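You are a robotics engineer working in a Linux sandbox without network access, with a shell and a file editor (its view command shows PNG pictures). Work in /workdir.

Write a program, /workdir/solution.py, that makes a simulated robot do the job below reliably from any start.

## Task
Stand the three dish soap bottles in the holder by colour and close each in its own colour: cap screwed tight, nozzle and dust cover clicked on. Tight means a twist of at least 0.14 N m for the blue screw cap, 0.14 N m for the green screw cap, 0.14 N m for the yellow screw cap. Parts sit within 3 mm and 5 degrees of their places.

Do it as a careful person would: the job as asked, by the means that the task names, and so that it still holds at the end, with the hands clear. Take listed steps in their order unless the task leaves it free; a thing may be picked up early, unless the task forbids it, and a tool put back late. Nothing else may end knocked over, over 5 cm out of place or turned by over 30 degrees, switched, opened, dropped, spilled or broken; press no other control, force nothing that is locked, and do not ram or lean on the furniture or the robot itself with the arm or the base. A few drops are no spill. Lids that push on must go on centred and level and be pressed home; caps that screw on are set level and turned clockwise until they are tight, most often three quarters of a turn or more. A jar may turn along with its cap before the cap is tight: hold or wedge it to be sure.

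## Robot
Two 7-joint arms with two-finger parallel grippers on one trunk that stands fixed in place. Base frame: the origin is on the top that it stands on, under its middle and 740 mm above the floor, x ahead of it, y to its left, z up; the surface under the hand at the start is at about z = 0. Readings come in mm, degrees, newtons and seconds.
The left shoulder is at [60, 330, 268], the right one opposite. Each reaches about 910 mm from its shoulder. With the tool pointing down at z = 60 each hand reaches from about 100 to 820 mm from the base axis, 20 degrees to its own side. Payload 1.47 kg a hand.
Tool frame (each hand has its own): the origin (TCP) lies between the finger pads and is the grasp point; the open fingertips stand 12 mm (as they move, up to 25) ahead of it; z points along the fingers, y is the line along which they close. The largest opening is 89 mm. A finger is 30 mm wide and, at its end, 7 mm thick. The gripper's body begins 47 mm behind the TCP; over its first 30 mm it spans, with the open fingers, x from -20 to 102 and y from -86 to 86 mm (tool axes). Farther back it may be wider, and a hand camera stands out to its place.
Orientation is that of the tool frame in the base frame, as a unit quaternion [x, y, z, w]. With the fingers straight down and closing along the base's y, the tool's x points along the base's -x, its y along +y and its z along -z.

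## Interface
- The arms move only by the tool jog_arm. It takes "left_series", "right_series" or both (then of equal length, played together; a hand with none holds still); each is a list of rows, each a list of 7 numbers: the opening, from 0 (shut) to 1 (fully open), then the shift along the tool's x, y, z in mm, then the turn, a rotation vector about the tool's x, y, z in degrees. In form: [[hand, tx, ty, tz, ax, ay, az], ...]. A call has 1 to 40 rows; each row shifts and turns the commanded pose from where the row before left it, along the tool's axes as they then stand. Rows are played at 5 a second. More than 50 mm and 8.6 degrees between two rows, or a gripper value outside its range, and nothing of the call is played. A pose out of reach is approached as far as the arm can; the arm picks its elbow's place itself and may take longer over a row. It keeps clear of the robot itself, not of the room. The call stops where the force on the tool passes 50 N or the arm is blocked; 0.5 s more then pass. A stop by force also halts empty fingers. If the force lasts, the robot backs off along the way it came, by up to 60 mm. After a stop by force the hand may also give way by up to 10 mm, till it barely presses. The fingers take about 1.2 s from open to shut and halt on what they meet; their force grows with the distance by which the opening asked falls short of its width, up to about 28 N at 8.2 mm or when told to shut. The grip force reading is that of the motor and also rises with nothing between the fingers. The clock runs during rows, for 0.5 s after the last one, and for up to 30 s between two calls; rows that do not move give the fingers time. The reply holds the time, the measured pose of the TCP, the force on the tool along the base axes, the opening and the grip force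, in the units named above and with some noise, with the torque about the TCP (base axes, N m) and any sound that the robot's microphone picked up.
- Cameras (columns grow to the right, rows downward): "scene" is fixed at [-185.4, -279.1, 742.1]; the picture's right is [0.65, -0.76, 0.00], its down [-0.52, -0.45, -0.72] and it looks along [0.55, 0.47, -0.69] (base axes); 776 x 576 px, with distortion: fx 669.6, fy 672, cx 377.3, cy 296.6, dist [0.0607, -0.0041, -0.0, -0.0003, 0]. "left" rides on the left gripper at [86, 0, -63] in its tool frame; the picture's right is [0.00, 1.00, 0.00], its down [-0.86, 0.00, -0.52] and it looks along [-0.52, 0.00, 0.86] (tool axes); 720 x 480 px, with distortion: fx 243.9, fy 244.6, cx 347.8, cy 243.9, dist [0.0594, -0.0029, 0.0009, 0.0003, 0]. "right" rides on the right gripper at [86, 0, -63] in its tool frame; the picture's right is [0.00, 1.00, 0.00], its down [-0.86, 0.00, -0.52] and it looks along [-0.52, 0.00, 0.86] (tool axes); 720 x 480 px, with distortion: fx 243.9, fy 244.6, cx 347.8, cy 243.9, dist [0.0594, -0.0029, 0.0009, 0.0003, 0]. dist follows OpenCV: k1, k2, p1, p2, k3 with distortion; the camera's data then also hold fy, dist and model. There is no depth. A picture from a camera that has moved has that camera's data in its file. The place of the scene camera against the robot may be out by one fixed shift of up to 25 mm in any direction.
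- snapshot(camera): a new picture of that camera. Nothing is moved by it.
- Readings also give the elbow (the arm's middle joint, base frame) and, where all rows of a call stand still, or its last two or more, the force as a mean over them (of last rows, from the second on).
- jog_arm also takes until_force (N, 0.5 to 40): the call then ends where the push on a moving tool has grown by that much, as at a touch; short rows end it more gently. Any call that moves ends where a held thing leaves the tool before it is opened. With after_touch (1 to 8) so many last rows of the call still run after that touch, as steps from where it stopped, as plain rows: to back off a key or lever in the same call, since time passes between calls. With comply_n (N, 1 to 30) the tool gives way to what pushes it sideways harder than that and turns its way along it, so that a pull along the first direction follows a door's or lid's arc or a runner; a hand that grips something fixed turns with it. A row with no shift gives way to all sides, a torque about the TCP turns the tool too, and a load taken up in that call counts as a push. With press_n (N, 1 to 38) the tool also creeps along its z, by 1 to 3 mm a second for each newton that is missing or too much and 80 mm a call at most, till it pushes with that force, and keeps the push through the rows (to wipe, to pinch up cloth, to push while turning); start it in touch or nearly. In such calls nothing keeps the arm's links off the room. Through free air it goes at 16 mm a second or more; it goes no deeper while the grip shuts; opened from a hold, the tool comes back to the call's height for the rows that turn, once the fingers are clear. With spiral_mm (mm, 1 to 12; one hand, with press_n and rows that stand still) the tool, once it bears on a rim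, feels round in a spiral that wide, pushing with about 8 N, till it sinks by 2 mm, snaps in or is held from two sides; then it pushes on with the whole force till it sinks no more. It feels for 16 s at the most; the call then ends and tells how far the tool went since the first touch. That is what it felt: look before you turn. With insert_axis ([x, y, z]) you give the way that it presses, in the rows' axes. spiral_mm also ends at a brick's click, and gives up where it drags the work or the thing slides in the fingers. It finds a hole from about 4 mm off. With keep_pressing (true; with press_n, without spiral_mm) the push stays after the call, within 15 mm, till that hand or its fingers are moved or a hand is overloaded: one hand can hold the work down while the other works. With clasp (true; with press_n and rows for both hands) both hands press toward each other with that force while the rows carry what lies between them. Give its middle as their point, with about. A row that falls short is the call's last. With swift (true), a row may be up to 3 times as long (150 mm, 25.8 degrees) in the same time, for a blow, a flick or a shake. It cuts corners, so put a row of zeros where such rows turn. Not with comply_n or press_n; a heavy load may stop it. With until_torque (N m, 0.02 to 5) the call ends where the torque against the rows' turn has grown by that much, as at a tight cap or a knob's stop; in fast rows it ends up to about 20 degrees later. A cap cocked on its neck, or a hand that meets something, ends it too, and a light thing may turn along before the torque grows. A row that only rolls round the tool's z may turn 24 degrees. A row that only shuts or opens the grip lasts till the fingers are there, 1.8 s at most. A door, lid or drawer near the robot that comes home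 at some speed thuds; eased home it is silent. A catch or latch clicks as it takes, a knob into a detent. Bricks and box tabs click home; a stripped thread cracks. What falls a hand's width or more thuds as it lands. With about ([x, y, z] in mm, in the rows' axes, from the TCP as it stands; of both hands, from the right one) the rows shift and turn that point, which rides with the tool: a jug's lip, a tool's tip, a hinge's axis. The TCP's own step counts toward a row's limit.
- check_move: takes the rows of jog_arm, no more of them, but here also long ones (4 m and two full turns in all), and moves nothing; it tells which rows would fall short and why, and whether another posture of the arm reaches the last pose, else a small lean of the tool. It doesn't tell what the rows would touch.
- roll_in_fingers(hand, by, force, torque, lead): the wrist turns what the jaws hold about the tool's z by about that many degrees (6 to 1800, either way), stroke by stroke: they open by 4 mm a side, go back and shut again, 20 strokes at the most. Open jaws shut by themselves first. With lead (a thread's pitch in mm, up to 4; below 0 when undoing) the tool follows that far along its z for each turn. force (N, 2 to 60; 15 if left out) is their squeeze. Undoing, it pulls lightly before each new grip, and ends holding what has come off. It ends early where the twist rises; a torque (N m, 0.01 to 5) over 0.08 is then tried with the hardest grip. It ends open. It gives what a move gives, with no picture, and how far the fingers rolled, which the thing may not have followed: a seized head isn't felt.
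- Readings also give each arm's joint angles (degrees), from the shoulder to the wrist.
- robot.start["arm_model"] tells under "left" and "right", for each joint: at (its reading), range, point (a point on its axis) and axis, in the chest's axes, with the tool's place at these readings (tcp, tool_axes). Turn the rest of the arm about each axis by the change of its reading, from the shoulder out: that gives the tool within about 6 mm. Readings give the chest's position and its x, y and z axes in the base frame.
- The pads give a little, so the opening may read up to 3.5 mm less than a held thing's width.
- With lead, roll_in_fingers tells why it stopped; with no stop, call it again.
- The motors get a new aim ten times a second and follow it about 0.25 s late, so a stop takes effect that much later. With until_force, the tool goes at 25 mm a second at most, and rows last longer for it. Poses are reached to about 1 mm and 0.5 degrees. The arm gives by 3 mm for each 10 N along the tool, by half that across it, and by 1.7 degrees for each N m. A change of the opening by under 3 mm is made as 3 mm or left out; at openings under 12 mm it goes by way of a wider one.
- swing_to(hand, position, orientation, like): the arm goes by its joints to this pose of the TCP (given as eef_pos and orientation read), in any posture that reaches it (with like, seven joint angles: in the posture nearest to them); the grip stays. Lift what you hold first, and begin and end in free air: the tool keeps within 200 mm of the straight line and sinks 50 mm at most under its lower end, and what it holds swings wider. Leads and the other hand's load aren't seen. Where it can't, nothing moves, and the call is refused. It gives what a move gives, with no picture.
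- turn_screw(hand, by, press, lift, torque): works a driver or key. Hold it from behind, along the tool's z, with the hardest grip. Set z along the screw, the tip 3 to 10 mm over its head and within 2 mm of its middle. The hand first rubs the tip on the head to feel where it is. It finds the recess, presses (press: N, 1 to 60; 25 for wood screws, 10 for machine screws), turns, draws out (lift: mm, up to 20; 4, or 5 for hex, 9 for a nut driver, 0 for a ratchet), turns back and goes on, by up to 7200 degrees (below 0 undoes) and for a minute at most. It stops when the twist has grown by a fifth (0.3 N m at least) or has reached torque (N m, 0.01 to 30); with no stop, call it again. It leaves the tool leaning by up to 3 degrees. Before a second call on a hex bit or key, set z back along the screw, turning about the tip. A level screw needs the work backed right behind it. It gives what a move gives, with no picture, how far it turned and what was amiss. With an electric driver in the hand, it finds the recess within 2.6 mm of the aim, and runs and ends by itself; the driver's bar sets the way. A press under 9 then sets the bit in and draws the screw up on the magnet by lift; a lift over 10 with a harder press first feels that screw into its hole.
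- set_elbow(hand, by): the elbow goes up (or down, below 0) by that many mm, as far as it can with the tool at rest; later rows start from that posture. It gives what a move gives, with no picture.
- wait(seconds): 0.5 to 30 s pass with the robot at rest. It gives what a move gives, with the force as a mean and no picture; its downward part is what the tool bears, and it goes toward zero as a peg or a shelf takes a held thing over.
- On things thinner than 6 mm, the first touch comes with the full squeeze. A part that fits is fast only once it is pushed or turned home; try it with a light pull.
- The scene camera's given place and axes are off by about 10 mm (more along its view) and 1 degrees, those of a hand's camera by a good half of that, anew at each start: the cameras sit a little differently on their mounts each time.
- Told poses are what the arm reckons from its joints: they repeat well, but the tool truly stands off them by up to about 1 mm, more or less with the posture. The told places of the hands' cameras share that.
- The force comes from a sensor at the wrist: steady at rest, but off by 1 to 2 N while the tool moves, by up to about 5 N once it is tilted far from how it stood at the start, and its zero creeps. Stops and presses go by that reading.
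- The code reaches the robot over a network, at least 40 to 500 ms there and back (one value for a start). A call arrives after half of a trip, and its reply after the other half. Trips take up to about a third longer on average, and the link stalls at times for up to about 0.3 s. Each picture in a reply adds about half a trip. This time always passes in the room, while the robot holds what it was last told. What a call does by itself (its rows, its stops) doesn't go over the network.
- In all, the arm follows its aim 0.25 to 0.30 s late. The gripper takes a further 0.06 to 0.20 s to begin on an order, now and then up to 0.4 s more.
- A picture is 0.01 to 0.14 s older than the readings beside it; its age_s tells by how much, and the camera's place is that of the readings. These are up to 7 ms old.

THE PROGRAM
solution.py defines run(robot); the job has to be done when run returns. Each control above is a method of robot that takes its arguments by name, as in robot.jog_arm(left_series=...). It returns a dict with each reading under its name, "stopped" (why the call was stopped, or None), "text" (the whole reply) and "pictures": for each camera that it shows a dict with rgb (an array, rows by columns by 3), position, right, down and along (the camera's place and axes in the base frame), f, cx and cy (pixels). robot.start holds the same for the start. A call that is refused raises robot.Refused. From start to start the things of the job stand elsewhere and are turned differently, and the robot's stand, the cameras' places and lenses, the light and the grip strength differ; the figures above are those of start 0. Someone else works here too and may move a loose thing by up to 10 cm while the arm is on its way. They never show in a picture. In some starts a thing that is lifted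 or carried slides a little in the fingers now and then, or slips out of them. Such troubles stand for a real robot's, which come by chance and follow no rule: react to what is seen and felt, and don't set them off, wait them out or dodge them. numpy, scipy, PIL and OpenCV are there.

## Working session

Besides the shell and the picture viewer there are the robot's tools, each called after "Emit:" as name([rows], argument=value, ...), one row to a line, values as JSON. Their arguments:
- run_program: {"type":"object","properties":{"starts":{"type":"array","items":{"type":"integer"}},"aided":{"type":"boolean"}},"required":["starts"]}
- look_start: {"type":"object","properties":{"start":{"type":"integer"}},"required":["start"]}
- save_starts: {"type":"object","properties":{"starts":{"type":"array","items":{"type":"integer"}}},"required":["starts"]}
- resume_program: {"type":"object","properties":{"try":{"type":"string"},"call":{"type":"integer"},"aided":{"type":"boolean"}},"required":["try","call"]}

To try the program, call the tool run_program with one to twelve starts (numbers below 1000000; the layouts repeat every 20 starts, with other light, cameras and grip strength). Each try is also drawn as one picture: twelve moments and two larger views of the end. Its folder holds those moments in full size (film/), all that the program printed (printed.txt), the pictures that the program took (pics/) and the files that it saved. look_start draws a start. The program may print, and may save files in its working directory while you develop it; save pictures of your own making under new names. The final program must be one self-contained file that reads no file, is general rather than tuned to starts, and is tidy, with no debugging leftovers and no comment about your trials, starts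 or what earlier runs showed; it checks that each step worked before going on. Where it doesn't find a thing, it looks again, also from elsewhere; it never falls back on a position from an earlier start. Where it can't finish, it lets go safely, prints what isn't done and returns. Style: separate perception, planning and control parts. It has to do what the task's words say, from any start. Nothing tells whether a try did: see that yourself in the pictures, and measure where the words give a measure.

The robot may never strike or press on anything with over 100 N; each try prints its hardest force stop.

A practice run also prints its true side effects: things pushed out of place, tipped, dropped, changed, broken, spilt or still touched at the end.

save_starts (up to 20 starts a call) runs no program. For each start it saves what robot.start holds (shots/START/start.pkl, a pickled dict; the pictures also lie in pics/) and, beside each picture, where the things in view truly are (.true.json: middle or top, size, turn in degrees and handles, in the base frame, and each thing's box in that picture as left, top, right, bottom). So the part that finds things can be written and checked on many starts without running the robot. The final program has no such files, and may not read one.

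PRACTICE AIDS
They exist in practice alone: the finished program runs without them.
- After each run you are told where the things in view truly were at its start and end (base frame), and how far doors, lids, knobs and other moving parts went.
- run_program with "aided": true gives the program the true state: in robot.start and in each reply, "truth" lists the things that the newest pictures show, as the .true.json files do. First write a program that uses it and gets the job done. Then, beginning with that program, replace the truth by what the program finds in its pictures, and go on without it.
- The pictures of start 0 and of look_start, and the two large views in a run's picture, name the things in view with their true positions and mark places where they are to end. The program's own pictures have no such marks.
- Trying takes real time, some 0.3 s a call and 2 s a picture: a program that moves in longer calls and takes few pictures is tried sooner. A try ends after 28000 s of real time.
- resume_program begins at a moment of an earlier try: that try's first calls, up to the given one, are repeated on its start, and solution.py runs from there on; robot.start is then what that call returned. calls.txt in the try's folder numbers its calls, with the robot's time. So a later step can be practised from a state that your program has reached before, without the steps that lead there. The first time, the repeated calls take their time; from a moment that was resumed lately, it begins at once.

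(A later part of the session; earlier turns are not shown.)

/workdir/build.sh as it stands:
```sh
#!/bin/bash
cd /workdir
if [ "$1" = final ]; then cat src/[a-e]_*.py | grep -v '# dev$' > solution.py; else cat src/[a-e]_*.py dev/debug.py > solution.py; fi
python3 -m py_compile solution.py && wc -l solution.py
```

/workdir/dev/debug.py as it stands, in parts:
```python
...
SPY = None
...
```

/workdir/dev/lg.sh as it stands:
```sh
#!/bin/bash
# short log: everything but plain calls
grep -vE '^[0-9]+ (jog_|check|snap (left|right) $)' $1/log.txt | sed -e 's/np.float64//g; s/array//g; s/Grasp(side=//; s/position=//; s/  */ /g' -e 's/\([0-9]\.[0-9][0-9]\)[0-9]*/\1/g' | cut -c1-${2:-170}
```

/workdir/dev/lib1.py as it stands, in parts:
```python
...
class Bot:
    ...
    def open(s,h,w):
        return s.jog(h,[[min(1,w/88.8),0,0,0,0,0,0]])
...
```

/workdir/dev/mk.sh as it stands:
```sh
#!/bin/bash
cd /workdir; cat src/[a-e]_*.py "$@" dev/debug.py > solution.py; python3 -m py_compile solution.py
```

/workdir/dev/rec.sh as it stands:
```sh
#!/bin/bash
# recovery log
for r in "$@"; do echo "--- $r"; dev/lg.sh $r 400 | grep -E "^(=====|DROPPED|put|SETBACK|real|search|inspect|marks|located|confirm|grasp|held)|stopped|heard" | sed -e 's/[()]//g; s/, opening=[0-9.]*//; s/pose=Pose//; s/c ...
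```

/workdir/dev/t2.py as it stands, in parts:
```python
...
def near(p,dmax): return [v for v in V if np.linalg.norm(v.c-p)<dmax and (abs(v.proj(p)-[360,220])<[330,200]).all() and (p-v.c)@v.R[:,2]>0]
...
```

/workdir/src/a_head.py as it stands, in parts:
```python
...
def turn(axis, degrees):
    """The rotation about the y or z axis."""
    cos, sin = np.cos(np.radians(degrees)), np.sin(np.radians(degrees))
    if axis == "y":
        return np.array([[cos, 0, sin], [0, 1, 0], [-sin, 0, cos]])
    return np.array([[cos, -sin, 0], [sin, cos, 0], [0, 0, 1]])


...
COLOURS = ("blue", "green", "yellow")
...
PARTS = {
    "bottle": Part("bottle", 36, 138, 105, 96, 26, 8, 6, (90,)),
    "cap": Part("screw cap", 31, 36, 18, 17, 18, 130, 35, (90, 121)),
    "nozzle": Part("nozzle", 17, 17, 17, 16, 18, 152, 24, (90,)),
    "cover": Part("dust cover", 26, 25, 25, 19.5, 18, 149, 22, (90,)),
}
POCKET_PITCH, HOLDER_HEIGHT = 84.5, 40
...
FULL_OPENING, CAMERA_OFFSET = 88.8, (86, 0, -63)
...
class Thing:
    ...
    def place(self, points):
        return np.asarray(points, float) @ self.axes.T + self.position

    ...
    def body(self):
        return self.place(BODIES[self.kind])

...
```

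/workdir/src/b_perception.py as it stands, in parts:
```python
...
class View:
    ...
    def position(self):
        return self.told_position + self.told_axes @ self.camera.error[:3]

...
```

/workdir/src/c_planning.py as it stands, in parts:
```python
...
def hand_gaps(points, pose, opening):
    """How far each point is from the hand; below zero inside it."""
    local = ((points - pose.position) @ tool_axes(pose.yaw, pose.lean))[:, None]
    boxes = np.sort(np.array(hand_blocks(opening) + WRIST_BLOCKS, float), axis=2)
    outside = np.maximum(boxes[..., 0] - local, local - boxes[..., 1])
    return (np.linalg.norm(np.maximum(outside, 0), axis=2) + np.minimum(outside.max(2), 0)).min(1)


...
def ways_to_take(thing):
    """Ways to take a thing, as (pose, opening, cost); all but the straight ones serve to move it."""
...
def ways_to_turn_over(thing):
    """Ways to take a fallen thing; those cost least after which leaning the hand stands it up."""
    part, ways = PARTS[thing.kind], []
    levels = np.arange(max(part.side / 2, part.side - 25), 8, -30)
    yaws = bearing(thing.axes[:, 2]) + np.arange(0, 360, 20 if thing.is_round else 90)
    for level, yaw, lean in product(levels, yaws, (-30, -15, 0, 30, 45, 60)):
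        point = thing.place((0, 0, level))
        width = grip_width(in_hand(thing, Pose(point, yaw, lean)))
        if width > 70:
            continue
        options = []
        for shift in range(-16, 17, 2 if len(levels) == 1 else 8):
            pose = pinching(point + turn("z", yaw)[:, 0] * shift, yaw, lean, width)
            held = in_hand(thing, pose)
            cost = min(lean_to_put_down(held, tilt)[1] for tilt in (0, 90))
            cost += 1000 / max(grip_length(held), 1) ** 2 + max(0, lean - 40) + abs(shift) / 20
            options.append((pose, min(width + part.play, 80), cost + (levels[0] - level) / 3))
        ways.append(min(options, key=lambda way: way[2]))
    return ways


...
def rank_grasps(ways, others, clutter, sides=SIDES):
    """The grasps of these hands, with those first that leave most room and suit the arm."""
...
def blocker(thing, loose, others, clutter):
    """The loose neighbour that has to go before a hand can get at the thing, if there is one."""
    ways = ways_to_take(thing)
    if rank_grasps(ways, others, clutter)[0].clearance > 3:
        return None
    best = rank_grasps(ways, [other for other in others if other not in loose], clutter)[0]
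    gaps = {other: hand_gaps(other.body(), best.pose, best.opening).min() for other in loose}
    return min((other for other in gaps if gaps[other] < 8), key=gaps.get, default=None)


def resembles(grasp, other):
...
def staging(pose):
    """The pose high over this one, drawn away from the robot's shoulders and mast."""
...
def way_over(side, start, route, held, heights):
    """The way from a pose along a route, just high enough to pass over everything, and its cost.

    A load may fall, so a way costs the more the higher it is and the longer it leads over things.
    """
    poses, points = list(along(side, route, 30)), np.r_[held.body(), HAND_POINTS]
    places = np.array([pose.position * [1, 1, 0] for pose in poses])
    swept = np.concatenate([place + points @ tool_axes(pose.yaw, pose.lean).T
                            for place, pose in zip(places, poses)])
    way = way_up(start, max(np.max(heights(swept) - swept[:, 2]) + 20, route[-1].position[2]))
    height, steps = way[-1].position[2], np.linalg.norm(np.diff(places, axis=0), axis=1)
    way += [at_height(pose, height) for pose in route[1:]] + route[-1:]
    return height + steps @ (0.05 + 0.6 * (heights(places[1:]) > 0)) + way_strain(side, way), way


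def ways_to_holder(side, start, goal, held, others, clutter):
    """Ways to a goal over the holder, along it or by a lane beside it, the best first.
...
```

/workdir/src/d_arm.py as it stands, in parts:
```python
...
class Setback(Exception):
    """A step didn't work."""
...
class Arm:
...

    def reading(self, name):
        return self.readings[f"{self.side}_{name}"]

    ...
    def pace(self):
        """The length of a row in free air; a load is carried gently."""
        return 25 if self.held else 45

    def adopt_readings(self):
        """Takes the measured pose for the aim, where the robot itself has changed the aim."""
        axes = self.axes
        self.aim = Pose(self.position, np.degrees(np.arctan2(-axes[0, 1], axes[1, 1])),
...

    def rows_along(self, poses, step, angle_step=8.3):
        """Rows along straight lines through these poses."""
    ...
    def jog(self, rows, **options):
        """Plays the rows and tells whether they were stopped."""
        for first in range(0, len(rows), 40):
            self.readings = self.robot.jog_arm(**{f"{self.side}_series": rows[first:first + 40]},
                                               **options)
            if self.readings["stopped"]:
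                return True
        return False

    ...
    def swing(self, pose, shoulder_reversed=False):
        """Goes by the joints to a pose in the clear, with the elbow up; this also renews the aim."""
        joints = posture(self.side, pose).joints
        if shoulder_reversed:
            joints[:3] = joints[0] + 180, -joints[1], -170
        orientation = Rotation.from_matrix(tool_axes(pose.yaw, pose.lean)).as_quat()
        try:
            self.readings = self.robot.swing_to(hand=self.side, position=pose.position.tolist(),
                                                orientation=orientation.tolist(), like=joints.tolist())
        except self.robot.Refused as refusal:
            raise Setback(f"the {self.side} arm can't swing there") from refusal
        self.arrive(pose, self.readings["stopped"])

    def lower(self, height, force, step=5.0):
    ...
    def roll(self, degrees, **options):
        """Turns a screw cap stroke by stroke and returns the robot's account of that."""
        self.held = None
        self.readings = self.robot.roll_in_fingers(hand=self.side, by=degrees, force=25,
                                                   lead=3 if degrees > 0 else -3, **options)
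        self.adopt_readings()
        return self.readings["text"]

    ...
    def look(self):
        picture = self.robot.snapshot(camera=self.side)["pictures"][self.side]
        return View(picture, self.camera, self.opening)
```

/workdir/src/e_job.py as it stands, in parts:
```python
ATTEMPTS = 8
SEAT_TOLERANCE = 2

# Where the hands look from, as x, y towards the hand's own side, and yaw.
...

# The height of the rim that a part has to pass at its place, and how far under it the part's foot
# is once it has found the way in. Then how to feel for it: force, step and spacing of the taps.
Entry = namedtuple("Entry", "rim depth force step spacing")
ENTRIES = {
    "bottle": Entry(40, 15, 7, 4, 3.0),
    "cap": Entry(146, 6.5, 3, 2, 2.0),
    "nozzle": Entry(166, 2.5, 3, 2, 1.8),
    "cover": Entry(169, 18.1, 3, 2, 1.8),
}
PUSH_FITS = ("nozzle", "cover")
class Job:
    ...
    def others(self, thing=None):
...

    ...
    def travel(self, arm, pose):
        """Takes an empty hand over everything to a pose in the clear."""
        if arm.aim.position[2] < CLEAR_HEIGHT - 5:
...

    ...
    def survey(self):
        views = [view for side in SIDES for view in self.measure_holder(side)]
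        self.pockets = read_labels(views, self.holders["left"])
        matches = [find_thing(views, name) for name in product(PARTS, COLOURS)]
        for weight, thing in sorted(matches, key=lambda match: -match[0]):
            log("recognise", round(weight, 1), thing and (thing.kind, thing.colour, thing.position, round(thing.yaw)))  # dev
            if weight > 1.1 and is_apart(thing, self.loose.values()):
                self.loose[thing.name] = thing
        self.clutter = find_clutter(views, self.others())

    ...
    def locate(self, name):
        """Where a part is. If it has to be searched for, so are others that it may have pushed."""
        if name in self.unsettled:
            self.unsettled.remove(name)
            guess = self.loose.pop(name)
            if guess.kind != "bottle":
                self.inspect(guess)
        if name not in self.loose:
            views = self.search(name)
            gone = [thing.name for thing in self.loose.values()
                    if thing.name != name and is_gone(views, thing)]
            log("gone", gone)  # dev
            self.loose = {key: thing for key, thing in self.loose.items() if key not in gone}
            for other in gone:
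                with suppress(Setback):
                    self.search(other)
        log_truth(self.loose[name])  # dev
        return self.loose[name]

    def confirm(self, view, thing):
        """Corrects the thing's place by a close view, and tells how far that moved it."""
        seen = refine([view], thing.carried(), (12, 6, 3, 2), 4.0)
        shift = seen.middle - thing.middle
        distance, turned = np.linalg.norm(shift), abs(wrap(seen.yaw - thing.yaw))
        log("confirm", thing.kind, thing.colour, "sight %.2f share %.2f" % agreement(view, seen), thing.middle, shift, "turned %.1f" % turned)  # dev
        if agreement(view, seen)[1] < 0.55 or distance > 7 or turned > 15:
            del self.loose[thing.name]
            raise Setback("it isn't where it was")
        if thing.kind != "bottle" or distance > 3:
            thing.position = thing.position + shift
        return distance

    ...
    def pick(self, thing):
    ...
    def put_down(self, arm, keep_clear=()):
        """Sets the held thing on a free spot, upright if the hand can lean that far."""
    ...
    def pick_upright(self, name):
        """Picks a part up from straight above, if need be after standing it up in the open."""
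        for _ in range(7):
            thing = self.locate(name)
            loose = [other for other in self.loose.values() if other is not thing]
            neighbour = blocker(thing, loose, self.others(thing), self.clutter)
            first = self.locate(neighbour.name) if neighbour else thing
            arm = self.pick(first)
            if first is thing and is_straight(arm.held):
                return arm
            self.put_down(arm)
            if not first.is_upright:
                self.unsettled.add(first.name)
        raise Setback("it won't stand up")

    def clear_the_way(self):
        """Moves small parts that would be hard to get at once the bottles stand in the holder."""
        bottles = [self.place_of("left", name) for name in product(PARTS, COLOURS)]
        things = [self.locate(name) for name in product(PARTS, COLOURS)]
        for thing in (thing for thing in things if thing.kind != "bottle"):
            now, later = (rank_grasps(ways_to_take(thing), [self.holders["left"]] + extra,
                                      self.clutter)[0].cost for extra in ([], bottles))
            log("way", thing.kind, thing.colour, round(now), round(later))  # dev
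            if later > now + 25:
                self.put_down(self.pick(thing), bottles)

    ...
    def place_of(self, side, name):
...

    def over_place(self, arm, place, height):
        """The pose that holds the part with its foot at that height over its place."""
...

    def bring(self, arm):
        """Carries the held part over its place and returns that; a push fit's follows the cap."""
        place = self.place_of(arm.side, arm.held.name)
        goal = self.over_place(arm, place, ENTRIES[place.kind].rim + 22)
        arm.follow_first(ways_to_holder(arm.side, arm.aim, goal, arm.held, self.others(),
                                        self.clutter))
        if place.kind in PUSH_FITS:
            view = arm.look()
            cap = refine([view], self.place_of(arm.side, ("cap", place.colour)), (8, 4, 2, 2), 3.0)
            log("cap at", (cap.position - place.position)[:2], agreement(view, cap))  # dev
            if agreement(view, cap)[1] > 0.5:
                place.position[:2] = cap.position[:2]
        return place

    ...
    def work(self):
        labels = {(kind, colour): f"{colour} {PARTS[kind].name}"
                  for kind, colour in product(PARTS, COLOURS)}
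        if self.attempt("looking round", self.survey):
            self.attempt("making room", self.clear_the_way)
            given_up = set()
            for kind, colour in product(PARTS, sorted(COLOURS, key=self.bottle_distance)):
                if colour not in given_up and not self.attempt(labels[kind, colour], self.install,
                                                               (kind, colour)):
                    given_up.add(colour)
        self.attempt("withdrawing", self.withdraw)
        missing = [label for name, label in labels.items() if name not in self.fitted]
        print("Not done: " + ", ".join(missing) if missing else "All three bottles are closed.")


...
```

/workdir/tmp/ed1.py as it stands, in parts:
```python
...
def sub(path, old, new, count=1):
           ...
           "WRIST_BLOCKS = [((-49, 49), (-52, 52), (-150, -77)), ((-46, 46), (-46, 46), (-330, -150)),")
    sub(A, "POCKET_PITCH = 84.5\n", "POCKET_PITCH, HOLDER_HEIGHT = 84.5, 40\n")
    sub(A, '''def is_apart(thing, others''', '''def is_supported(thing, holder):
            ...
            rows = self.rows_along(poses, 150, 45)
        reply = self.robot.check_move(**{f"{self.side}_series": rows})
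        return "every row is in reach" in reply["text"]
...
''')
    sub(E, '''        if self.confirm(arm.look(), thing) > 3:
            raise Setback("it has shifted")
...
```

View /workdir/tmp/a.png

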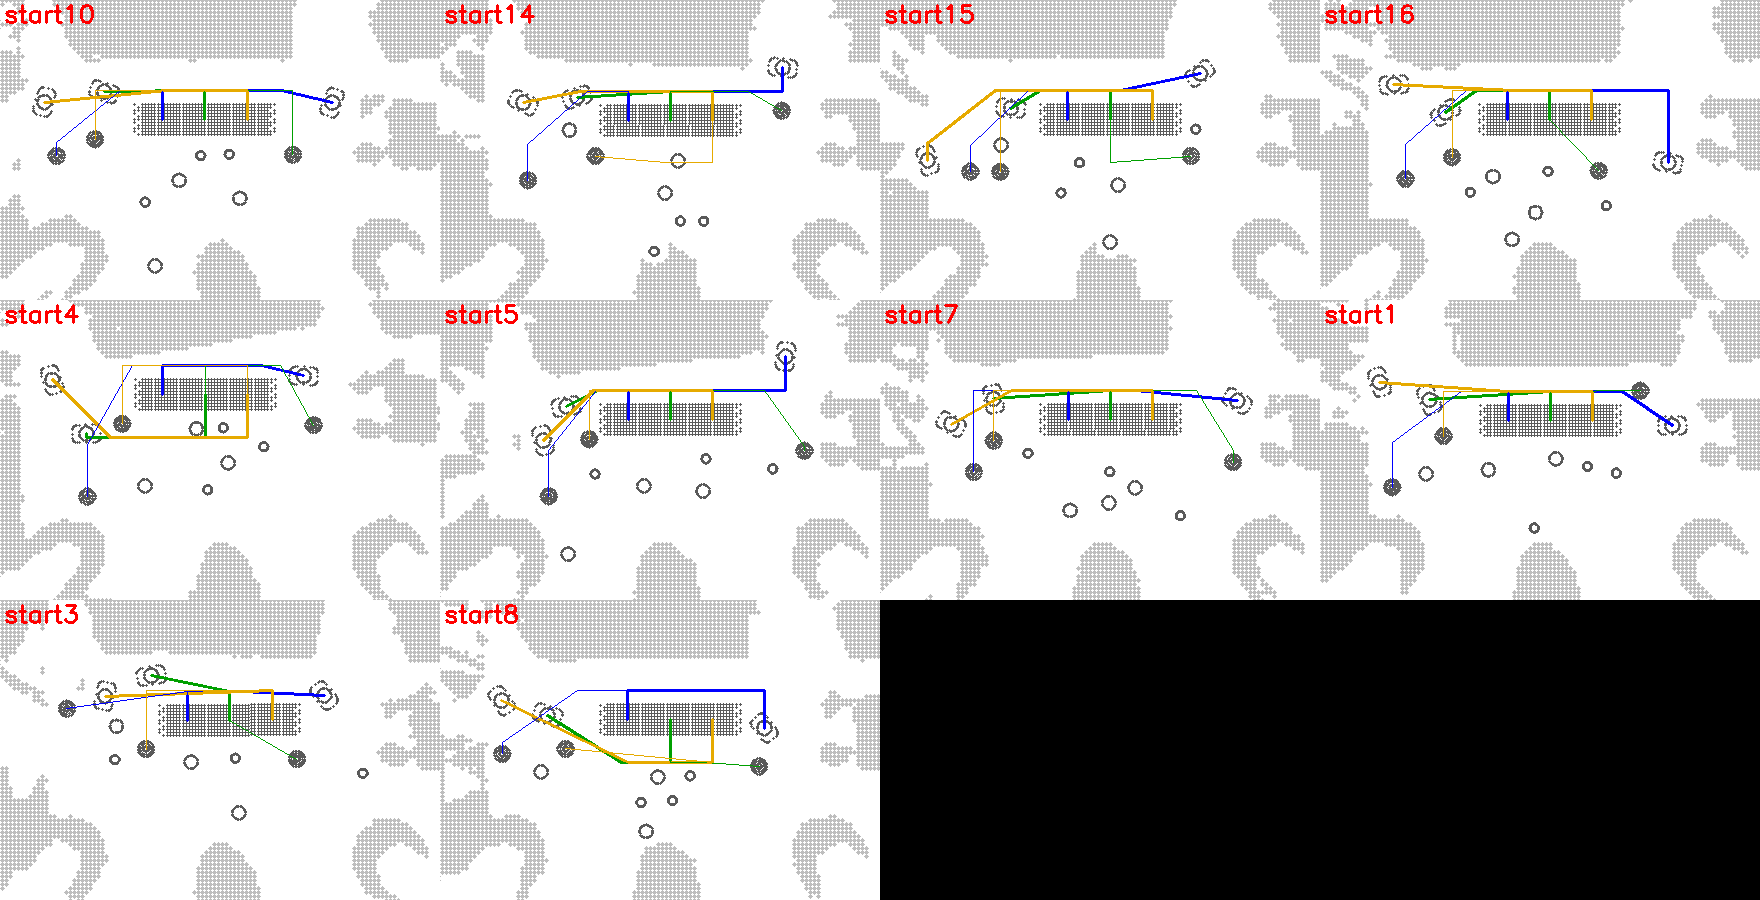

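```bash
cd /workdir && sed -i -e '/matplotlib/d; /plt\./d; /ax\.plot/d; s/for ax,(p,name) in zip(axs,\(.*\)):$/for p,name in \1:/' tmp/t8.py && python3 tmp/t8.py
```

```text
runs/030_start2/job_128.pkl [364.2   33.02  21.09] [ 0.08 -1.   -0.01]
   right [363.    47.33  29.31] 95 -30 open 80 gap -5 cost 452 clutter 62 [(('holder', 'wood'), -5), (('bottle', 'blue'), 1)]
   left [363.    47.33  29.31] 95 -30 open 80 gap -5 cost 453 clutter 62 [(('holder', 'wood'), -5), (('bottle', 'blue'), 1)]
   right [365.5   17.44  29.03] 95 -30 open 80 gap -7 cost 456 clutter 64 [(('holder', 'wood'), -7), (('bottle', 'blue'), -6)]
   right [365.5   17.44  29.03] -85 30 open 80 gap -7 cost 456 clutter 64 [(('holder', 'wood'), -7)]
   left [365.5   17.44  29.03] 95 -30 open 80 gap -7 cost 457 clutter 64 [(('holder', 'wood'), -7), (('bottle', 'blue'), -6)]
   left [365.5   17.44  29.03] -85 30 open 80 gap -7 cost 459 clutter 64 [(('holder', 'wood'), -7)]
   left [365.31  19.67  29.96] 95 -15 open 80 gap -6 cost 460 clutter 61 [(('holder', 'wood'), -6), (('bottle', 'blue'), 3)]
   left [365.11  22.06  30.28] 95 0 open 80 gap -5 cost 460 clutter 58 [(('holder', 'wood'), -5)]

   right [363.    47.33  29.31] 95 -30 open 80 gap -5 cost 452 clutter 62 [(('holder', 'wood'), -5), (('bottle', 'blue'), 1)]
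   left [363.    47.33  29.31] 95 -30 open 80 gap -5 cost 453 clutter 62 [(('holder', 'wood'), -5), (('bottle', 'blue'), 1)]
   right [365.5   17.44  29.03] 95 -30 open 80 gap -7 cost 456 clutter 64 [(('holder', 'wood'), -7), (('bottle', 'blue'), -6)]
   right [365.5   17.44  29.03] -85 30 open 80 gap -7 cost 456 clutter 64 [(('holder', 'wood'), -7)]
   left [365.5   17.44  29.03] 95 -30 open 80 gap -7 cost 457 clutter 64 [(('holder', 'wood'), -7), (('bottle', 'blue'), -6)]
   left [365.5   17.44  29.03] -85 30 open 80 gap -7 cost 459 clutter 64 [(('holder', 'wood'), -7)]
   left [365.31  19.67  29.96] 95 -15 open 80 gap -6 cost 460 clutter 61 [(('holder', 'wood'), -6), (('bottle', 'blue'), 3)]
   left [365.11  22.06  30.28] 95 0 open 80 gap -5 cost 460 clutter 58 [(('holder', 'wood'), -5)]

runs/030_start3/job_247.pkl [405.27 146.62  28.08] [-0.37  0.93  0.  ]
   left [398.92 162.37  38.44] 112 30 open 62 gap 3 cost 50 clutter 4 [(('holder', 'wood'), 3)]
   left [400.   159.69  39.63] 292 -15 open 62 gap 2 cost 76 clutter 4 [(('holder', 'wood'), 3), (('bottle', 'yellow'), 2)]
   left [421.37 106.73  38.44] 292 -30 open 62 gap 3 cost 82 clutter 14 [(('holder', 'wood'), 3)]
   left [421.37 106.73  38.44] 112 30 open 62 gap 3 cost 158 clutter 15 [(('holder', 'wood'), 3)]
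   left [423.61 101.18  40.04] 292 0 open 62 gap 7 cost 167 clutter 38 [(('holder', 'wood'), 7)]
   right [423.61 101.18  40.04] 292 0 open 62 gap 7 cost 169 clutter 38 [(('holder', 'wood'), 7)]
   left [423.61 101.18  40.04] 112 0 open 62 gap 7 cost 177 clutter 49 [(('holder', 'wood'), 7)]
   right [423.61 101.18  40.04] 112 0 open 62 gap 7 cost 180 clutter 49 [(('holder', 'wood'), 7)]

   left [398.92 162.37  38.44] 292 -30 open 62 gap 3 cost 50 clutter 4 [(('holder', 'wood'), 3), (('bottle', 'yellow'), -11)]
   left [398.92 162.37  38.44] 112 30 open 62 gap 3 cost 50 clutter 4 [(('holder', 'wood'), 3)]
   left [397.99 164.66  36.54] 112 45 open 62 gap 5 cost 68 clutter 9 [(('holder', 'wood'), 5), (('bottle', 'yellow'), -16)]
   left [400.   159.69  39.63] 292 -15 open 62 gap 3 cost 75 clutter 4 [(('holder', 'wood'), 3), (('bottle', 'yellow'), 2)]
   left [421.37 106.73  38.44] 292 -30 open 62 gap 3 cost 82 clutter 14 [(('holder', 'wood'), 3)]
   left [397.28 166.42  34.06] 112 60 open 62 gap 3 cost 150 clutter 11 [(('holder', 'wood'), 3), (('cover', 'yellow'), 5), (('bottle', 'yellow'), -21)]
   left [421.37 106.73  38.44] 112 30 open 62 gap 3 cost 158 clutter 15 [(('holder', 'wood'), 3)]
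   left [423.61 101.18  40.04] 292 0 open 62 gap 7 cost 167 clutter 38 [(('holder', 'wood'), 7)]
```

```bash
cd /workdir && cat > tmp/ed7.py <<'EOF'
from ed1 import *
sub(D, '''        """The length of a row in free air; a load is carried gently."""
        return 25 if self.held else 45''', '''        """The length of a row in free air; a load is carried gently."""
        return 12 if self.held else 45''')
sub(C, "max(np.max(heights(swept) - swept[:, 2]) + 20, route[-1].position[2])", "max(np.max(heights(swept) - swept[:, 2]) + 10, route[-1].position[2])")
sub(E, '''# The height of the rim that a part has to pass at its place, and how far under it the part's foot
# is once it has found the way in. Then how to feel for it: force, step and spacing of the taps.
Entry = namedtuple("Entry", "rim depth force step spacing")
ENTRIES = {
    "bottle": Entry(40, 15, 7, 4, 3.0),
    "cap": Entry(146, 6.5, 3, 2, 2.0),
    "nozzle": Entry(166, 2.5, 3, 2, 1.8),
    "cover": Entry(169, 18.1, 3, 2, 1.8),
}''', '''# The height of the rim that a part has to pass at its place, how far over it the part's foot is
# brought, and how far under it that is once it has found the way in. Then how to feel for the way:
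# force, step and spacing of the taps.
Entry = namedtuple("Entry", "rim hover depth force step spacing")
ENTRIES = {
    "bottle": Entry(40, 10, 15, 7, 4, 3.0),
    "cap": Entry(146, 22, 6.5, 3, 2, 2.0),
    "nozzle": Entry(166, 22, 2.5, 3, 2, 1.8),
    "cover": Entry(169, 22, 18.1, 3, 2, 1.8),
}''')
sub(E, '''        place = self.place_of(arm.side, arm.held.name)
        goal = self.over_place(arm, place, ENTRIES[place.kind].rim + 22)''', '''        place, entry = self.place_of(arm.side, arm.held.name), ENTRIES[arm.held.kind]
        goal = self.over_place(arm, place, entry.rim + entry.hover)''')
# blocker
sub(C, '''    """The loose neighbour that has to go before a hand can get at the thing, if there is one."""
    ways = ways_to_take(thing)
    if rank_grasps(ways, others, clutter)[0].clearance > 3:
        return None
    best = rank_grasps(ways, [other for other in others if other not in loose], clutter)[0]
    gaps = {other: hand_gaps(other.body(), best.pose, best.opening).min() for other in loose}
    return min((other for other in gaps if gaps[other] < 8), key=gaps.get, default=None)
''', '''    """The loose neighbour that has to go before a hand can get at the thing, if there is one."""
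    ways = ways_to_take(thing)
    now = rank_grasps(ways, others, clutter)[0]
    if now.clearance > 3:
        return None
    best = rank_grasps(ways, [other for other in others if other not in loose], clutter)[0]
    gaps = {other: hand_gaps(other.body(), best.pose, best.opening).min() for other in loose}
    return min(gaps, key=gaps.get) if best.cost < now.cost - 15 else None
''')
sub(C, '''            options.append((pose, min(width + part.play, 80), cost + (levels[0] - level) / 3))
        ways.append(min(options, key=lambda way: way[2]))
    return ways
''', '''            options.append((pose, cost + (levels[0] - level) / 3))
        pose, cost = min(options, key=lambda option: option[1])
        ways += [(pose, min(width + part.play, 80), cost), (pose, width + 10, cost + 20)]
    return ways
''')
sub(E, '''        for _ in range(7):
            thing = self.locate(name)
            loose = [other for other in self.loose.values() if other is not thing]
''', '''        moved = {name}
        for _ in range(7):
            thing = self.locate(name)
            loose = [other for other in self.loose.values() if other.name not in moved]
''')
sub(E, '''            self.put_down(arm)
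            if not first.is_upright:''', '''            moved.add(first.name)
            self.put_down(arm, away_from=thing if neighbour else None)
            if not first.is_upright:''')
EOF
grep -n "keep_clear\|free_spots\|places_to_put_down\|ways_to_put_down" src/*.py
```

```text
src/c_planning.py:339:def free_spots(near, others, clutter, side):
src/c_planning.py:357:def places_to_put_down(side, start, held, lean, others, clutter):
src/c_planning.py:361:    for number, spot in enumerate(free_spots(start.position, others, clutter, side)):
src/c_planning.py:372:def ways_to_put_down(side, start, held, others, clutter):
src/c_planning.py:379:        for grasp in places_to_put_down(side, start, held, lean, others, clutter)[:24 if tilt else 12]:
src/e_job.py:235:    def put_down(self, arm, keep_clear=()):
src/e_job.py:237:        held, others = arm.held, self.others() + list(keep_clear)
src/e_job.py:238:        ways = ways_to_put_down(arm.side, arm.aim, held, others, self.clutter)
```

```bash
cd /workdir && python3 - <<'EOF'
s=open('tmp/ed7.py').read()
s=s.replace("""            moved.add(first.name)
            self.put_down(arm, away_from=thing if neighbour else None)""","""            moved.add(first.name)
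            self.put_down(arm)""")
s+='''
sub(C, """close to the given one, with room all round for the hand.""", """a step from the given one, with room all round.""")
sub(C, """    cost = (np.linalg.norm(spots[:, :2] - near[:2], axis=1) + 20 * np.maximum(0, 50 - room)
""", """    cost = (np.abs(np.linalg.norm(spots[:, :2] - near[:2], axis=1) - 70) + 20 * np.maximum(0, 50 - room)
""")
'''
open('tmp/ed7.py','w').write(s)
EOF
PYTHONPATH=tmp python3 tmp/ed7.py && cat > dev/tip_job.py <<'EOF'


# fault injection: how often does a bottle that falls on the carry tip over?
def _true(job, arm, name):
    for _ in range(3):
        job.travel(arm, staging(arm.aim)._replace(yaw=[180, 0, 90][_] * arm.sign)); arm.look()
        t = SPY.truth.get(name[1] + " dish soap bottle")
        if t: return t
def run(robot):
    job = Job(robot); job.survey()
    rng = np.random.default_rng(int(abs(job.arms["left"].camera.error[:3] @ [1e3, 1e4, 1e5])))
    for c in sorted(COLOURS, key=job.bottle_distance):
        name = ("bottle", c)
        for n in range(4):
            try:
                arm = job.pick(job.loose[name])
                place = job.place_of(arm.side, name); goal = job.over_place(arm, place, 50)
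                ways = ways_to_holder(arm.side, arm.aim, goal, arm.held, job.others(), job.clutter)
                poses = next(filter(arm.can_reach, ways), ways[0])
                rows = arm.rows_along(poses, arm.pace); k = int(rng.integers(6, max(7, min(len(rows) - 8, 16))))
                rows = rows[:k + 3]
                for r in rows[k:]: r[0] = (arm.opening + 7) / FULL_OPENING
                arm.jog(rows); at = arm.position
                arm.adopt_readings(); arm.held = None; arm.grip = rows[-1][0]
                t = _true(job, arm, name)
                print("drop", c, "at", at, "->", t and (t["centre"], t["tilt"]))
                if not t or t["tilt"] > 3 or t["centre"][2] > 72: break
                job.loose[name] = Thing(*name, [*t["centre"][:2], 0], turn("z", t["yaw"]))
            except (Setback, KeyError) as e:
                print("setback", e); arm.held = None; break
        job.loose.pop(name, None)
EOF
dev/mk.sh dev/tip_job.py
```

```text
(no output)
```

Emit:
run_program(starts=[1,2,7,14], aided=true)

```text
start 1: the program ran to its end; ended at 394 s after 201 calls; force stops 0; side effects: none; picture: runs/031_start1/film.png
truly, at the start (base frame, mm): blue dish soap bottle middle [330.0, -245.0, 69.0], turned -89.0 degrees; green dish soap bottle middle [382.0, 242.0, 69.0], turned -156.0 degrees; yellow dish soap bottle middle [417.0, 341.0, 69.0], turned -161.0 degrees; blue screw cap middle [207.0, 314.0, 18.0], turned 151.0 degrees; blue nozzle middle [249.0, -75.0, 9.0], turned -99.0 degrees; blue dust cover middle [241.0, 122.0, 13.0], turned -144.0 degrees; green screw cap middle [400.0, -181.0, 18.0], turned 3.0 degrees; green nozzle middle [126.0, 31.0, 9.0], turned -171.0 degrees; green dust cover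 middle [264.0, -12.0, 13.0], turned -174.0 degrees; yellow screw cap middle [309.0, 212.0, 18.0], turned -69.0 degrees; yellow nozzle middle [235.0, -133.0, 9.0], turned -176.0 degrees; yellow dust cover middle [234.0, 246.0, 13.0], turned 158.0 degrees; leaflet middle [553.0, -37.0, 133.0], turned -89.0 degrees; pump barrel middle [360.0, -335.0, 42.0], turned -90.0 degrees; ball cage middle [270.0, -335.0, 9.0], turned -90.0 degrees; gasket middle [337.0, -425.0, 19.0], turned -90.0 degrees
truly, at the end (base frame, mm): blue dish soap bottle middle [390.0, 17.0, 69.0], turned -90.0 degrees; green dish soap bottle middle [417.0, 112.0, 69.0], turned 65.0 degrees; yellow dish soap bottle middle [345.0, 185.0, 18.0], turned 116.0 degrees; blue screw cap middle [207.0, 314.0, 18.0], turned 151.0 degrees; blue nozzle middle [249.0, -75.0, 9.0], turned -99.0 degrees; blue dust cover middle [241.0, 122.0, 13.0], turned -144.0 degrees; green screw cap middle [400.0, -181.0, 18.0], turned 3.0 degrees; green nozzle middle [126.0, 31.0, 9.0], turned -171.0 degrees; green dust cover middle [264.0, -12.0, 13.0], turned -174.0 degrees; yellow screw cap middle [308.0, 215.0, 18.0], turned -70.0 degrees; yellow nozzle middle [235.0, -133.0, 9.0], turned -176.0 degrees; yellow dust cover middle [234.0, 246.0, 13.0], turned 158.0 degrees; leaflet middle [569.0, -590.0, 133.0], turned -90.0 degrees; piston middle [360.0, -660.0, 38.0], turned -90.0 degrees; leaflet middle [553.0, -37.0, 133.0], turned -89.0 degrees; gasket middle [337.0, -425.0, 19.0], turned -90.0 degrees
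drop green at [381.2 226.9 157.2] -> ([376.0, 238.0, 69.0], 0)
drop green at [395.6 105.1 157. ] -> ([417.0, 136.0, 69.0], 0)
drop green at [409.8  90.3 233.8] -> ([415.0, 113.0, 69.0], 0)
drop green at [411.9 112.3 215.3] -> ([417.0, 112.0, 69.0], 0)
drop blue at [ 384.8 -163.1  157.5] -> ([355.0, -187.0, 69.0], 0)
drop blue at [396.8 -69.3 156.7] -> ([390.0, -95.0, 69.0], 0)
drop blue at [395.2  40.8 157.2] -> ([390.0, 17.0, 69.0], 0)
setback it has shifted
drop yellow at [409.3 259.2 156.4] -> ([413.0, 287.0, 69.0], 0)
drop yellow at [403.  145.7 157. ] -> ([406.0, 177.0, 69.0], 0)
drop yellow at [405.9 177.4 214.1] -> ([345.0, 185.0, 18.0], 90)

start 2: the program ran to its end; ended at 270 s after 150 calls; force stops 0; side effects: none; picture: runs/031_start2/film.png
truly, at the start (base frame, mm): blue dish soap bottle middle [349.0, -120.0, 69.0], turned 119.0 degrees; green dish soap bottle middle [344.0, 210.0, 69.0], turned -45.0 degrees; yellow dish soap bottle middle [292.0, 295.0, 69.0], turned -130.0 degrees; blue nozzle middle [72.0, -123.0, 9.0], turned -18.0 degrees; blue dust cover middle [181.0, 141.0, 13.0], turned -128.0 degrees; green screw cap middle [173.0, -46.0, 18.0], turned -105.0 degrees; green nozzle middle [100.0, 123.0, 9.0], turned -1.0 degrees; green dust cover middle [121.0, 49.0, 13.0], turned -8.0 degrees; yellow screw cap middle [184.0, 201.0, 18.0], turned -33.0 degrees; yellow nozzle middle [163.0, 30.0, 9.0], turned 3.0 degrees; yellow dust cover middle [34.0, 180.0, 13.0], turned -173.0 degrees; leaflet middle [506.0, 67.0, 133.0], turned -87.0 degrees; pump barrel middle [310.0, -285.0, 42.0], turned -90.0 degrees
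truly, at the end (base frame, mm): blue dish soap bottle middle [353.0, -131.0, 28.0], turned -113.0 degrees; green dish soap bottle middle [359.0, 34.0, 18.0], turned -17.0 degrees; yellow dish soap bottle middle [340.0, 231.0, 18.0], turned -176.0 degrees; blue screw cap middle [190.0, 354.0, 18.0], turned -93.0 degrees; blue nozzle middle [72.0, -123.0, 9.0], turned -18.0 degrees; blue dust cover middle [181.0, 141.0, 13.0], turned -128.0 degrees; green screw cap middle [173.0, -46.0, 18.0], turned -105.0 degrees; green nozzle middle [100.0, 123.0, 9.0], turned -1.0 degrees; green dust cover middle [121.0, 49.0, 13.0], turned -8.0 degrees; yellow screw cap middle [184.0, 201.0, 18.0], turned -33.0 degrees; yellow nozzle middle [163.0, 30.0, 9.0], turned 3.0 degrees; yellow dust cover middle [34.0, 180.0, 13.0], turned -173.0 degrees; leaflet middle [519.0, -540.0, 133.0], turned -90.0 degrees; piston middle [310.0, -610.0, 38.0], turned -90.0 degrees; leaflet middle [508.0, 67.0, 133.0], turned -87.0 degrees; gasket middle [287.0, -375.0, 19.0], turned -90.0 degrees
drop green at [345.3 186.4 157. ] -> ([345.0, 203.0, 69.0], 0)
drop green at [346.4 129.2 157.6] -> ([377.0, 140.0, 69.0], 0)
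drop green at [370.3 117.5 242.9] -> ([378.0, 156.0, 69.0], 0)
drop green at [363.7 100.7 247.6] -> ([359.0, 34.0, 18.0], 90)
drop blue at [349.  -74.1 157.3] -> ([352.0, -119.0, 69.0], 0)
drop blue at [350.2   0.2 157.3] -> ([353.0, -131.0, 28.0], 90)
drop yellow at [314.3 254.4 157.4] -> ([340.0, 231.0, 18.0], 90)

start 7: the program ran to its end; ended at 301 s after 176 calls; force stops 0; side effects: none; picture: runs/031_start7/film.png
truly, at the start (base frame, mm): blue dish soap bottle middle [378.0, -255.0, 69.0], turned -122.0 degrees; green dish soap bottle middle [383.0, 232.0, 69.0], turned -168.0 degrees; yellow dish soap bottle middle [330.0, 318.0, 69.0], turned 61.0 degrees; blue screw cap middle [235.0, 273.0, 18.0], turned -96.0 degrees; blue nozzle middle [149.0, -141.0, 9.0], turned -40.0 degrees; blue dust cover middle [173.0, 3.0, 13.0], turned 84.0 degrees; green screw cap middle [256.0, -247.0, 18.0], turned 11.0 degrees; green nozzle middle [274.0, 163.0, 9.0], turned -91.0 degrees; green dust cover middle [204.0, -49.0, 13.0], turned 171.0 degrees; yellow screw cap middle [300.0, 231.0, 18.0], turned -113.0 degrees; yellow nozzle middle [237.0, 0.0, 9.0], turned 27.0 degrees; leaflet middle [567.0, 107.0, 133.0], turned -87.0 degrees; pump barrel middle [360.0, -335.0, 42.0], turned -90.0 degrees; ball cage middle [270.0, -335.0, 9.0], turned -90.0 degrees; gasket middle [337.0, -425.0, 19.0], turned -90.0 degrees; valve ball middle [275.0, -425.0, 19.0], turned -90.0 degrees
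truly, at the end (base frame, mm): blue dish soap bottle middle [389.0, -190.0, 69.0], turned -105.0 degrees; green dish soap bottle middle [401.0, 48.0, 69.0], turned -100.0 degrees; yellow dish soap bottle middle [392.0, 140.0, 69.0], turned 90.0 degrees; blue screw cap middle [235.0, 273.0, 18.0], turned -96.0 degrees; blue nozzle middle [149.0, -141.0, 9.0], turned -40.0 degrees; blue dust cover middle [173.0, 3.0, 13.0], turned 84.0 degrees; green screw cap middle [256.0, -247.0, 18.0], turned 11.0 degrees; green nozzle middle [274.0, 163.0, 9.0], turned -91.0 degrees; green dust cover middle [204.0, -49.0, 13.0], turned 171.0 degrees; yellow screw cap middle [300.0, 231.0, 18.0], turned -113.0 degrees; yellow nozzle middle [237.0, 0.0, 9.0], turned 27.0 degrees; yellow dust cover middle [160.0, 79.0, 13.0], turned -10.0 degrees; leaflet middle [567.0, 107.0, 133.0], turned -87.0 degrees; leaflet middle [569.0, -590.0, 133.0], turned -90.0 degrees; piston middle [360.0, -660.0, 38.0], turned -90.0 degrees; gasket middle [337.0, -425.0, 19.0], turned -90.0 degrees
drop green at [389.  149.6 157.3] -> ([396.0, 182.0, 69.0], 0)
drop green at [397.5  90.8 157.9] -> ([418.0, 105.0, 69.0], 0)
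drop green at [406.1  33.1 156.8] -> ([411.0, 61.0, 69.0], 0)
drop green at [403.1  19.3 156.7] -> ([401.0, 48.0, 69.0], 0)
drop blue at [ 394.9 -163.3  156.5] -> ([389.0, -190.0, 69.0], 0)
setback it has shifted
drop yellow at [371.  247.  157.3] -> ([368.0, 275.0, 69.0], 0)
drop yellow at [398.8 155.2 156.9] -> ([392.0, 187.0, 69.0], 0)
drop yellow at [393.5 115.3 157.6] -> ([392.0, 140.0, 69.0], 0)
setback it has shifted

start 14: the program ran to its end; ended at 320 s after 191 calls; force stops 0; side effects: none; picture: runs/031_start14/film.png
truly, at the start (base frame, mm): blue dish soap bottle middle [445.0, -225.0, 69.0], turned 83.0 degrees; green dish soap bottle middle [386.0, 187.0, 69.0], turned -73.0 degrees; yellow dish soap bottle middle [375.0, 294.0, 69.0], turned -118.0 degrees; blue screw cap middle [220.0, 284.0, 18.0], turned -47.0 degrees; blue nozzle middle [139.0, -67.0, 9.0], turned -153.0 degrees; blue dust cover middle [259.0, -16.0, 13.0], turned 36.0 degrees; green screw cap middle [359.0, -222.0, 18.0], turned -162.0 degrees; green dust cover middle [195.0, 10.0, 13.0], turned -62.0 degrees; yellow screw cap middle [269.0, 149.0, 18.0], turned -167.0 degrees; yellow nozzle middle [139.0, -20.0, 9.0], turned 38.0 degrees; yellow dust cover middle [320.0, 202.0, 13.0], turned -27.0 degrees; leaflet middle [556.0, 53.0, 133.0], turned -93.0 degrees; pump barrel middle [360.0, -335.0, 42.0], turned -90.0 degrees; ball cage middle [270.0, -335.0, 9.0], turned -90.0 degrees; gasket middle [337.0, -425.0, 19.0], turned -90.0 degrees; valve ball middle [275.0, -425.0, 19.0], turned -90.0 degrees
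truly, at the end (base frame, mm): blue dish soap bottle middle [390.0, -27.0, 69.0], turned -96.0 degrees; green dish soap bottle middle [390.0, 30.0, 69.0], turned -96.0 degrees; yellow dish soap bottle middle [441.0, 175.0, 18.0], turned -4.0 degrees; blue screw cap middle [220.0, 284.0, 18.0], turned -47.0 degrees; blue nozzle middle [139.0, -67.0, 9.0], turned -153.0 degrees; blue dust cover middle [259.0, -16.0, 13.0], turned 36.0 degrees; green screw cap middle [359.0, -222.0, 18.0], turned -162.0 degrees; green nozzle middle [79.0, 32.0, 9.0], turned -11.0 degrees; green dust cover middle [195.0, 10.0, 13.0], turned -62.0 degrees; yellow screw cap middle [269.0, 149.0, 18.0], turned -167.0 degrees; yellow nozzle middle [139.0, -20.0, 9.0], turned 38.0 degrees; yellow dust cover middle [320.0, 202.0, 13.0], turned -27.0 degrees; leaflet middle [559.0, 53.0, 133.0], turned -93.0 degrees; leaflet middle [569.0, -590.0, 133.0], turned -90.0 degrees; piston middle [360.0, -660.0, 38.0], turned -90.0 degrees; gasket middle [337.0, -425.0, 19.0], turned -90.0 degrees
drop green at [391.6  93.1 156.4] -> ([408.0, 119.0, 69.0], 0)
drop green at [401.4  46.7 157.6] -> ([397.0, 85.0, 69.0], 0)
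drop green at [397.   31.2 157.2] -> ([391.0, 54.0, 69.0], 0)
drop green at [395.9   9.4 156.8] -> ([390.0, 43.0, 69.0], 0)
drop blue at [ 422.5 -226.   157. ] -> ([431.0, -215.0, 69.0], 0)
drop blue at [ 408.6 -215.2  156.9] -> ([414.0, -215.0, 69.0], 0)
drop blue at [ 397.2 -113.8  157.4] -> ([391.0, -142.0, 69.0], 0)
drop blue at [395.    1.  157.5] -> ([391.0, -16.0, 69.0], 0)
drop yellow at [389.7 145.6 156.9] -> ([387.0, 170.0, 69.0], 0)
drop yellow at [392.1  53.5 156.4] -> ([441.0, 175.0, 18.0], 90)
```

```bash
cd /workdir && for r in runs/031_start1 runs/031_start7; do dev/lg.sh $r | grep -E "^(confirm|grasp|held)" | cut -c1-120 | awk '{a[NR]=$0} END{for(i=1;i<=NR;i++) if(a[i]~/^confirm/ && a[i-1]~/^confirm/ && a[i+1]!~/^held/) print a[i-2] "\n" a[i-1] "\n" a[i]}'; done; W=150 dev/rec.sh runs/030_start8 | awk '/===== green/{p=1} /===== yellow/{p=0} p' | head -40
```

```text
grasp 'right', pose=Pose(([390. , 17. , 105.3]), yaw=(0.0), lean=0), opening=80, clearance=(50.54), cost=(22.47))
confirm bottle blue sight 1.00 share 0.70 [390. 17. 69.] [ 6.2 -1.9 0. ] turned 1.2
confirm bottle blue sight 1.00 share 0.60 [396.2 15.1 69. ] [ 6.5 -2. 0. ] turned 0.2
grasp 'right', pose=Pose(([ 389., -190., 108.]), yaw=(-105.00), lean=0), opening=(62.0), clearance=(61.82), cost=(0.60))
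confirm bottle blue sight 1.00 share 1.00 [ 389. -190. 69.] [-0.1 2.5 0. ] turned 0.2
confirm bottle blue sight 1.00 share 1.00 [ 389. -190. 69.] [-0.7 3.1 0. ] turned 1.7
grasp 'left', pose=Pose(([392., 140., 108.]), yaw=(90.0), lean=0), opening=(62.0), clearance=(47.86), cost=(11.66))
confirm bottle yellow sight 1.00 share 0.95 [392. 140. 69.] [ 0.9 -2.2 0. ] turned 0.3
confirm bottle yellow sight 1.00 share 1.00 [392. 140. 69.] [ 1.1 -2.8 0. ] turned 0.7
===== green bottle
grasp 'left', [349.7, 244.8, 108. ], y71.05, l0, gap 37.31, c 1.45
confirm bottle green sight 1.00 share 1.00 [349.7 244.8 69. ] [ 0.7 -1. 0. ] turned 2.4
confirm bottle green sight 1.00 share 1.00 [349.7 244.8 69. ] [ 0.2 -0.9 0. ] turned 0.5
held [ 0.2 0. 107.4] 36.44 36.0
DROPPED 'bottle', 'green' row 8 of 18 [254.1 97.7 169.2]
SETBACK green bottle dropped
===== green bottle
search 1.13 [281.8, 139.8, 69. ], [0., 0., 1.]
located 'bottle', 'green' [281.8 139.8 69. ] tilt 0 dir 0 true [282.0, 141.0, 69.0], 0, -95.0
grasp 'left', [281.8, 139.8, 108. ], y87.38, l0, gap 11.55, c 6.25
confirm bottle green sight 1.00 share 0.91 [281.8 139.8 69. ] [-1.1 -0.3 0. ] turned 4.3
confirm bottle green sight 1.00 share 0.94 [281.8 139.8 69. ] [ 3.1 -0.2 0. ] turned 12.2
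SETBACK green bottle it has shifted
===== green bottle
grasp 'left', [284.8, 139.6, 108. ], y267.38, l0, gap 10.66, c 8.88
confirm bottle green sight 1.00 share 1.00 [284.8 139.6 69. ] [-2.5 1.5 0. ] turned 0.7
confirm bottle green sight 1.00 share 1.00 [284.8 139.6 69. ] [-2.6 2.2 0. ] turned 2.0
SETBACK green bottle it has shifted
===== green bottle
grasp 'left', [282.2, 141.8, 105.3], y177.38, l0, gap 17.02, c 21.24
confirm bottle green sight 1.00 share 0.54 [282.2 141.8 69. ] [-6.2 2. 0. ] turned 7.0
SETBACK green bottle it isn't where it was
===== green bottle
search 2.2 [281.8, 139.9, 69. ], [0., 0., 1.]
located 'bottle', 'green' [281.8 139.9 69. ] tilt 0 dir 0 true [282.0, 141.0, 69.0], 0, -95.0
grasp 'right', [281.8, 139.9, 105.3], y356.28, l0, gap 26.48, c 22.78
confirm bottle green sight 1.00 share 0.97 [281.8 139.9 69. ] [-0.6 0.4 0. ] turned 0.4
confirm bottle green sight 1.00 share 0.99 [281.8 139.9 69. ] [-0.9 1.1 0. ] turned 0.7
held [ 0.2 0. 106.1] 56.39 56.0
DROPPED 'bottle', 'green' row 25 of 35 [255.4 -1.1 168.5]
SETBACK green bottle dropped
===== green bottle
search 2.96 [251.6, 37.7, 18. ], [1. , 0.1, 0. ]
marks [100. 100. 100. 100. 100. 100. 100. 100. 100.]
marks [0. 0. 0. 0. 0. 0. 0. 0.]
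search 0.1 [565.4, 112.5, 13. ], [-0.2, 1. , 0. ]
search 0.17 [555.8, 79.9, 13. ], [1. , 0.1, 0. ]
search 0.08 [557.1, 82.3, 13. ], [ 1., -0., 0.]
search 0.08 [556.9, 82.3, 13. ], [ 1., -0., 0.]
```

```bash
cd /workdir && cat > tmp/ed8.py <<'EOF'
from ed1 import *
sub(E, "SEAT_TOLERANCE = 2\n", "SEAT_TOLERANCE, GRASP_TOLERANCE = 2, 5\n")
sub(E, '''            guess = self.loose.pop(name)
            if guess.kind != "bottle":''', '''            guess = self.loose.pop(name, None)
            if guess and guess.kind != "bottle":''')
sub(E, '''        if thing.kind != "bottle" or distance > 3:''', '''        if thing.kind != "bottle" or distance > GRASP_TOLERANCE:''')
sub(E, "self.confirm(arm.look(), thing) > 3:", "self.confirm(arm.look(), thing) > GRASP_TOLERANCE:")
sub(E, '''        bottles = [self.place_of("left", name) for name in product(PARTS, COLOURS)]
        things = [self.locate(name) for name in product(PARTS, COLOURS)]
        for thing in (thing for thing in things if thing.kind != "bottle"):
''', '''        bottles = [self.place_of("left", name) for name in NAMES]
        for name in NAMES:
            self.locate(name)
        for thing in (self.locate(name) for name in NAMES if name[0] != "bottle"):
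''')
sub(E, "for name in product(PARTS, COLOURS)]", "for name in NAMES]")
sub(E, '''        labels = {(kind, colour): f"{colour} {PARTS[kind].name}"
                  for kind, colour in product(PARTS, COLOURS)}''', '''        labels = {(kind, colour): f"{colour} {PARTS[kind].name}" for kind, colour in NAMES}''')
sub(A, "POCKET_PITCH, HOLDER_HEIGHT", "NAMES = list(product(PARTS, COLOURS))\nPOCKET_PITCH, HOLDER_HEIGHT")
sub(D, '''    def reading(self, name):''', '''    def order(self, control, **arguments):
        try:
            return control(**arguments)
        except self.robot.Refused as refusal:
            raise Setback(f"the {self.side} arm refused: {refusal}") from refusal

    def reading(self, name):''')
sub(D, '''            self.readings = self.robot.jog_arm(**{f"{self.side}_series": rows[first:first + 40]},
                                               **options)''', '''            options[f"{self.side}_series"] = rows[first:first + 40]
            self.readings = self.order(self.robot.jog_arm, **options)''')
sub(D, '''self.robot.check_move(**{f"{self.side}_series": rows})''', '''self.order(self.robot.check_move, **{f"{self.side}_series": rows})''')
sub(D, '''        try:
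            self.readings = self.robot.swing_to(hand=self.side, position=pose.position.tolist(),
                                                orientation=orientation.tolist(), like=joints.tolist())
        except self.robot.Refused as refusal:
            raise Setback(f"the {self.side} arm can't swing there") from refusal
''', '''        self.readings = self.order(self.robot.swing_to, hand=self.side, like=joints.tolist(),
                                   position=pose.position.tolist(), orientation=orientation.tolist())
''')
sub(D, '''        self.readings = self.robot.roll_in_fingers(hand=self.side, by=degrees, force=25,
                                                   lead=3 if degrees > 0 else -3, **options)''', '''        self.readings = self.order(self.robot.roll_in_fingers, hand=self.side, by=degrees, force=25,
                                   lead=3 if degrees > 0 else -3, **options)''')
sub(D, '''self.robot.snapshot(camera=self.side)''', '''self.order(self.robot.snapshot, camera=self.side)''')
EOF
PYTHONPATH=tmp python3 tmp/ed8.py && ./build.sh; grep -h -B12 "isn't where" runs/01[6-9]*/log.txt runs/02[0-3]*/log.txt | grep -E "snap (left|right) \[|SETBACK" | cut -c1-200 | head -30
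```

```text
1715 solution.py
131 snap left [('blue dish soap bottle', [340.0, 84.0, 77.0], 0), ('blue screw cap', [340.0, 84.0, 148.0], 0), ('green screw cap', [106.0, -99.0, 18.0], 0)]
SETBACK cap green it isn't where it was
120 snap right [('blue dish soap bottle', [340.0, 84.0, 77.0], 0), ('blue screw cap', [340.0, 84.0, 148.0], 0), ('green screw cap', [223.0, -139.0, 18.0], 0)]
SETBACK cap green it isn't where it was
100 snap left [('yellow dish soap bottle', [291.0, -34.0, 77.0], 0), ('blue screw cap', [276.0, 387.0, 18.0], 0)]
SETBACK cap blue it isn't where it was
100 snap left [('yellow dish soap bottle', [390.0, -34.0, 77.0], 0), ('blue screw cap', [273.0, 284.0, 18.0], 0)]
SETBACK cap blue it isn't where it was
81 snap left [('green dish soap bottle', [391.0, 49.0, 77.0], 0)]
SETBACK bottle yellow it isn't where it was
62 snap left [('blue dish soap bottle', [341.0, 85.0, 77.0], 0)]
SETBACK bottle green it isn't where it was
101 snap right [('yellow dish soap bottle', [340.0, -86.0, 77.0], 0), ('blue screw cap', [261.0, 258.0, 18.0], 0)]
SETBACK cap blue it isn't where it was
SETBACK green bottle it isn't where it was
SETBACK green bottle it isn't where it was
SETBACK green bottle it isn't where it was
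```

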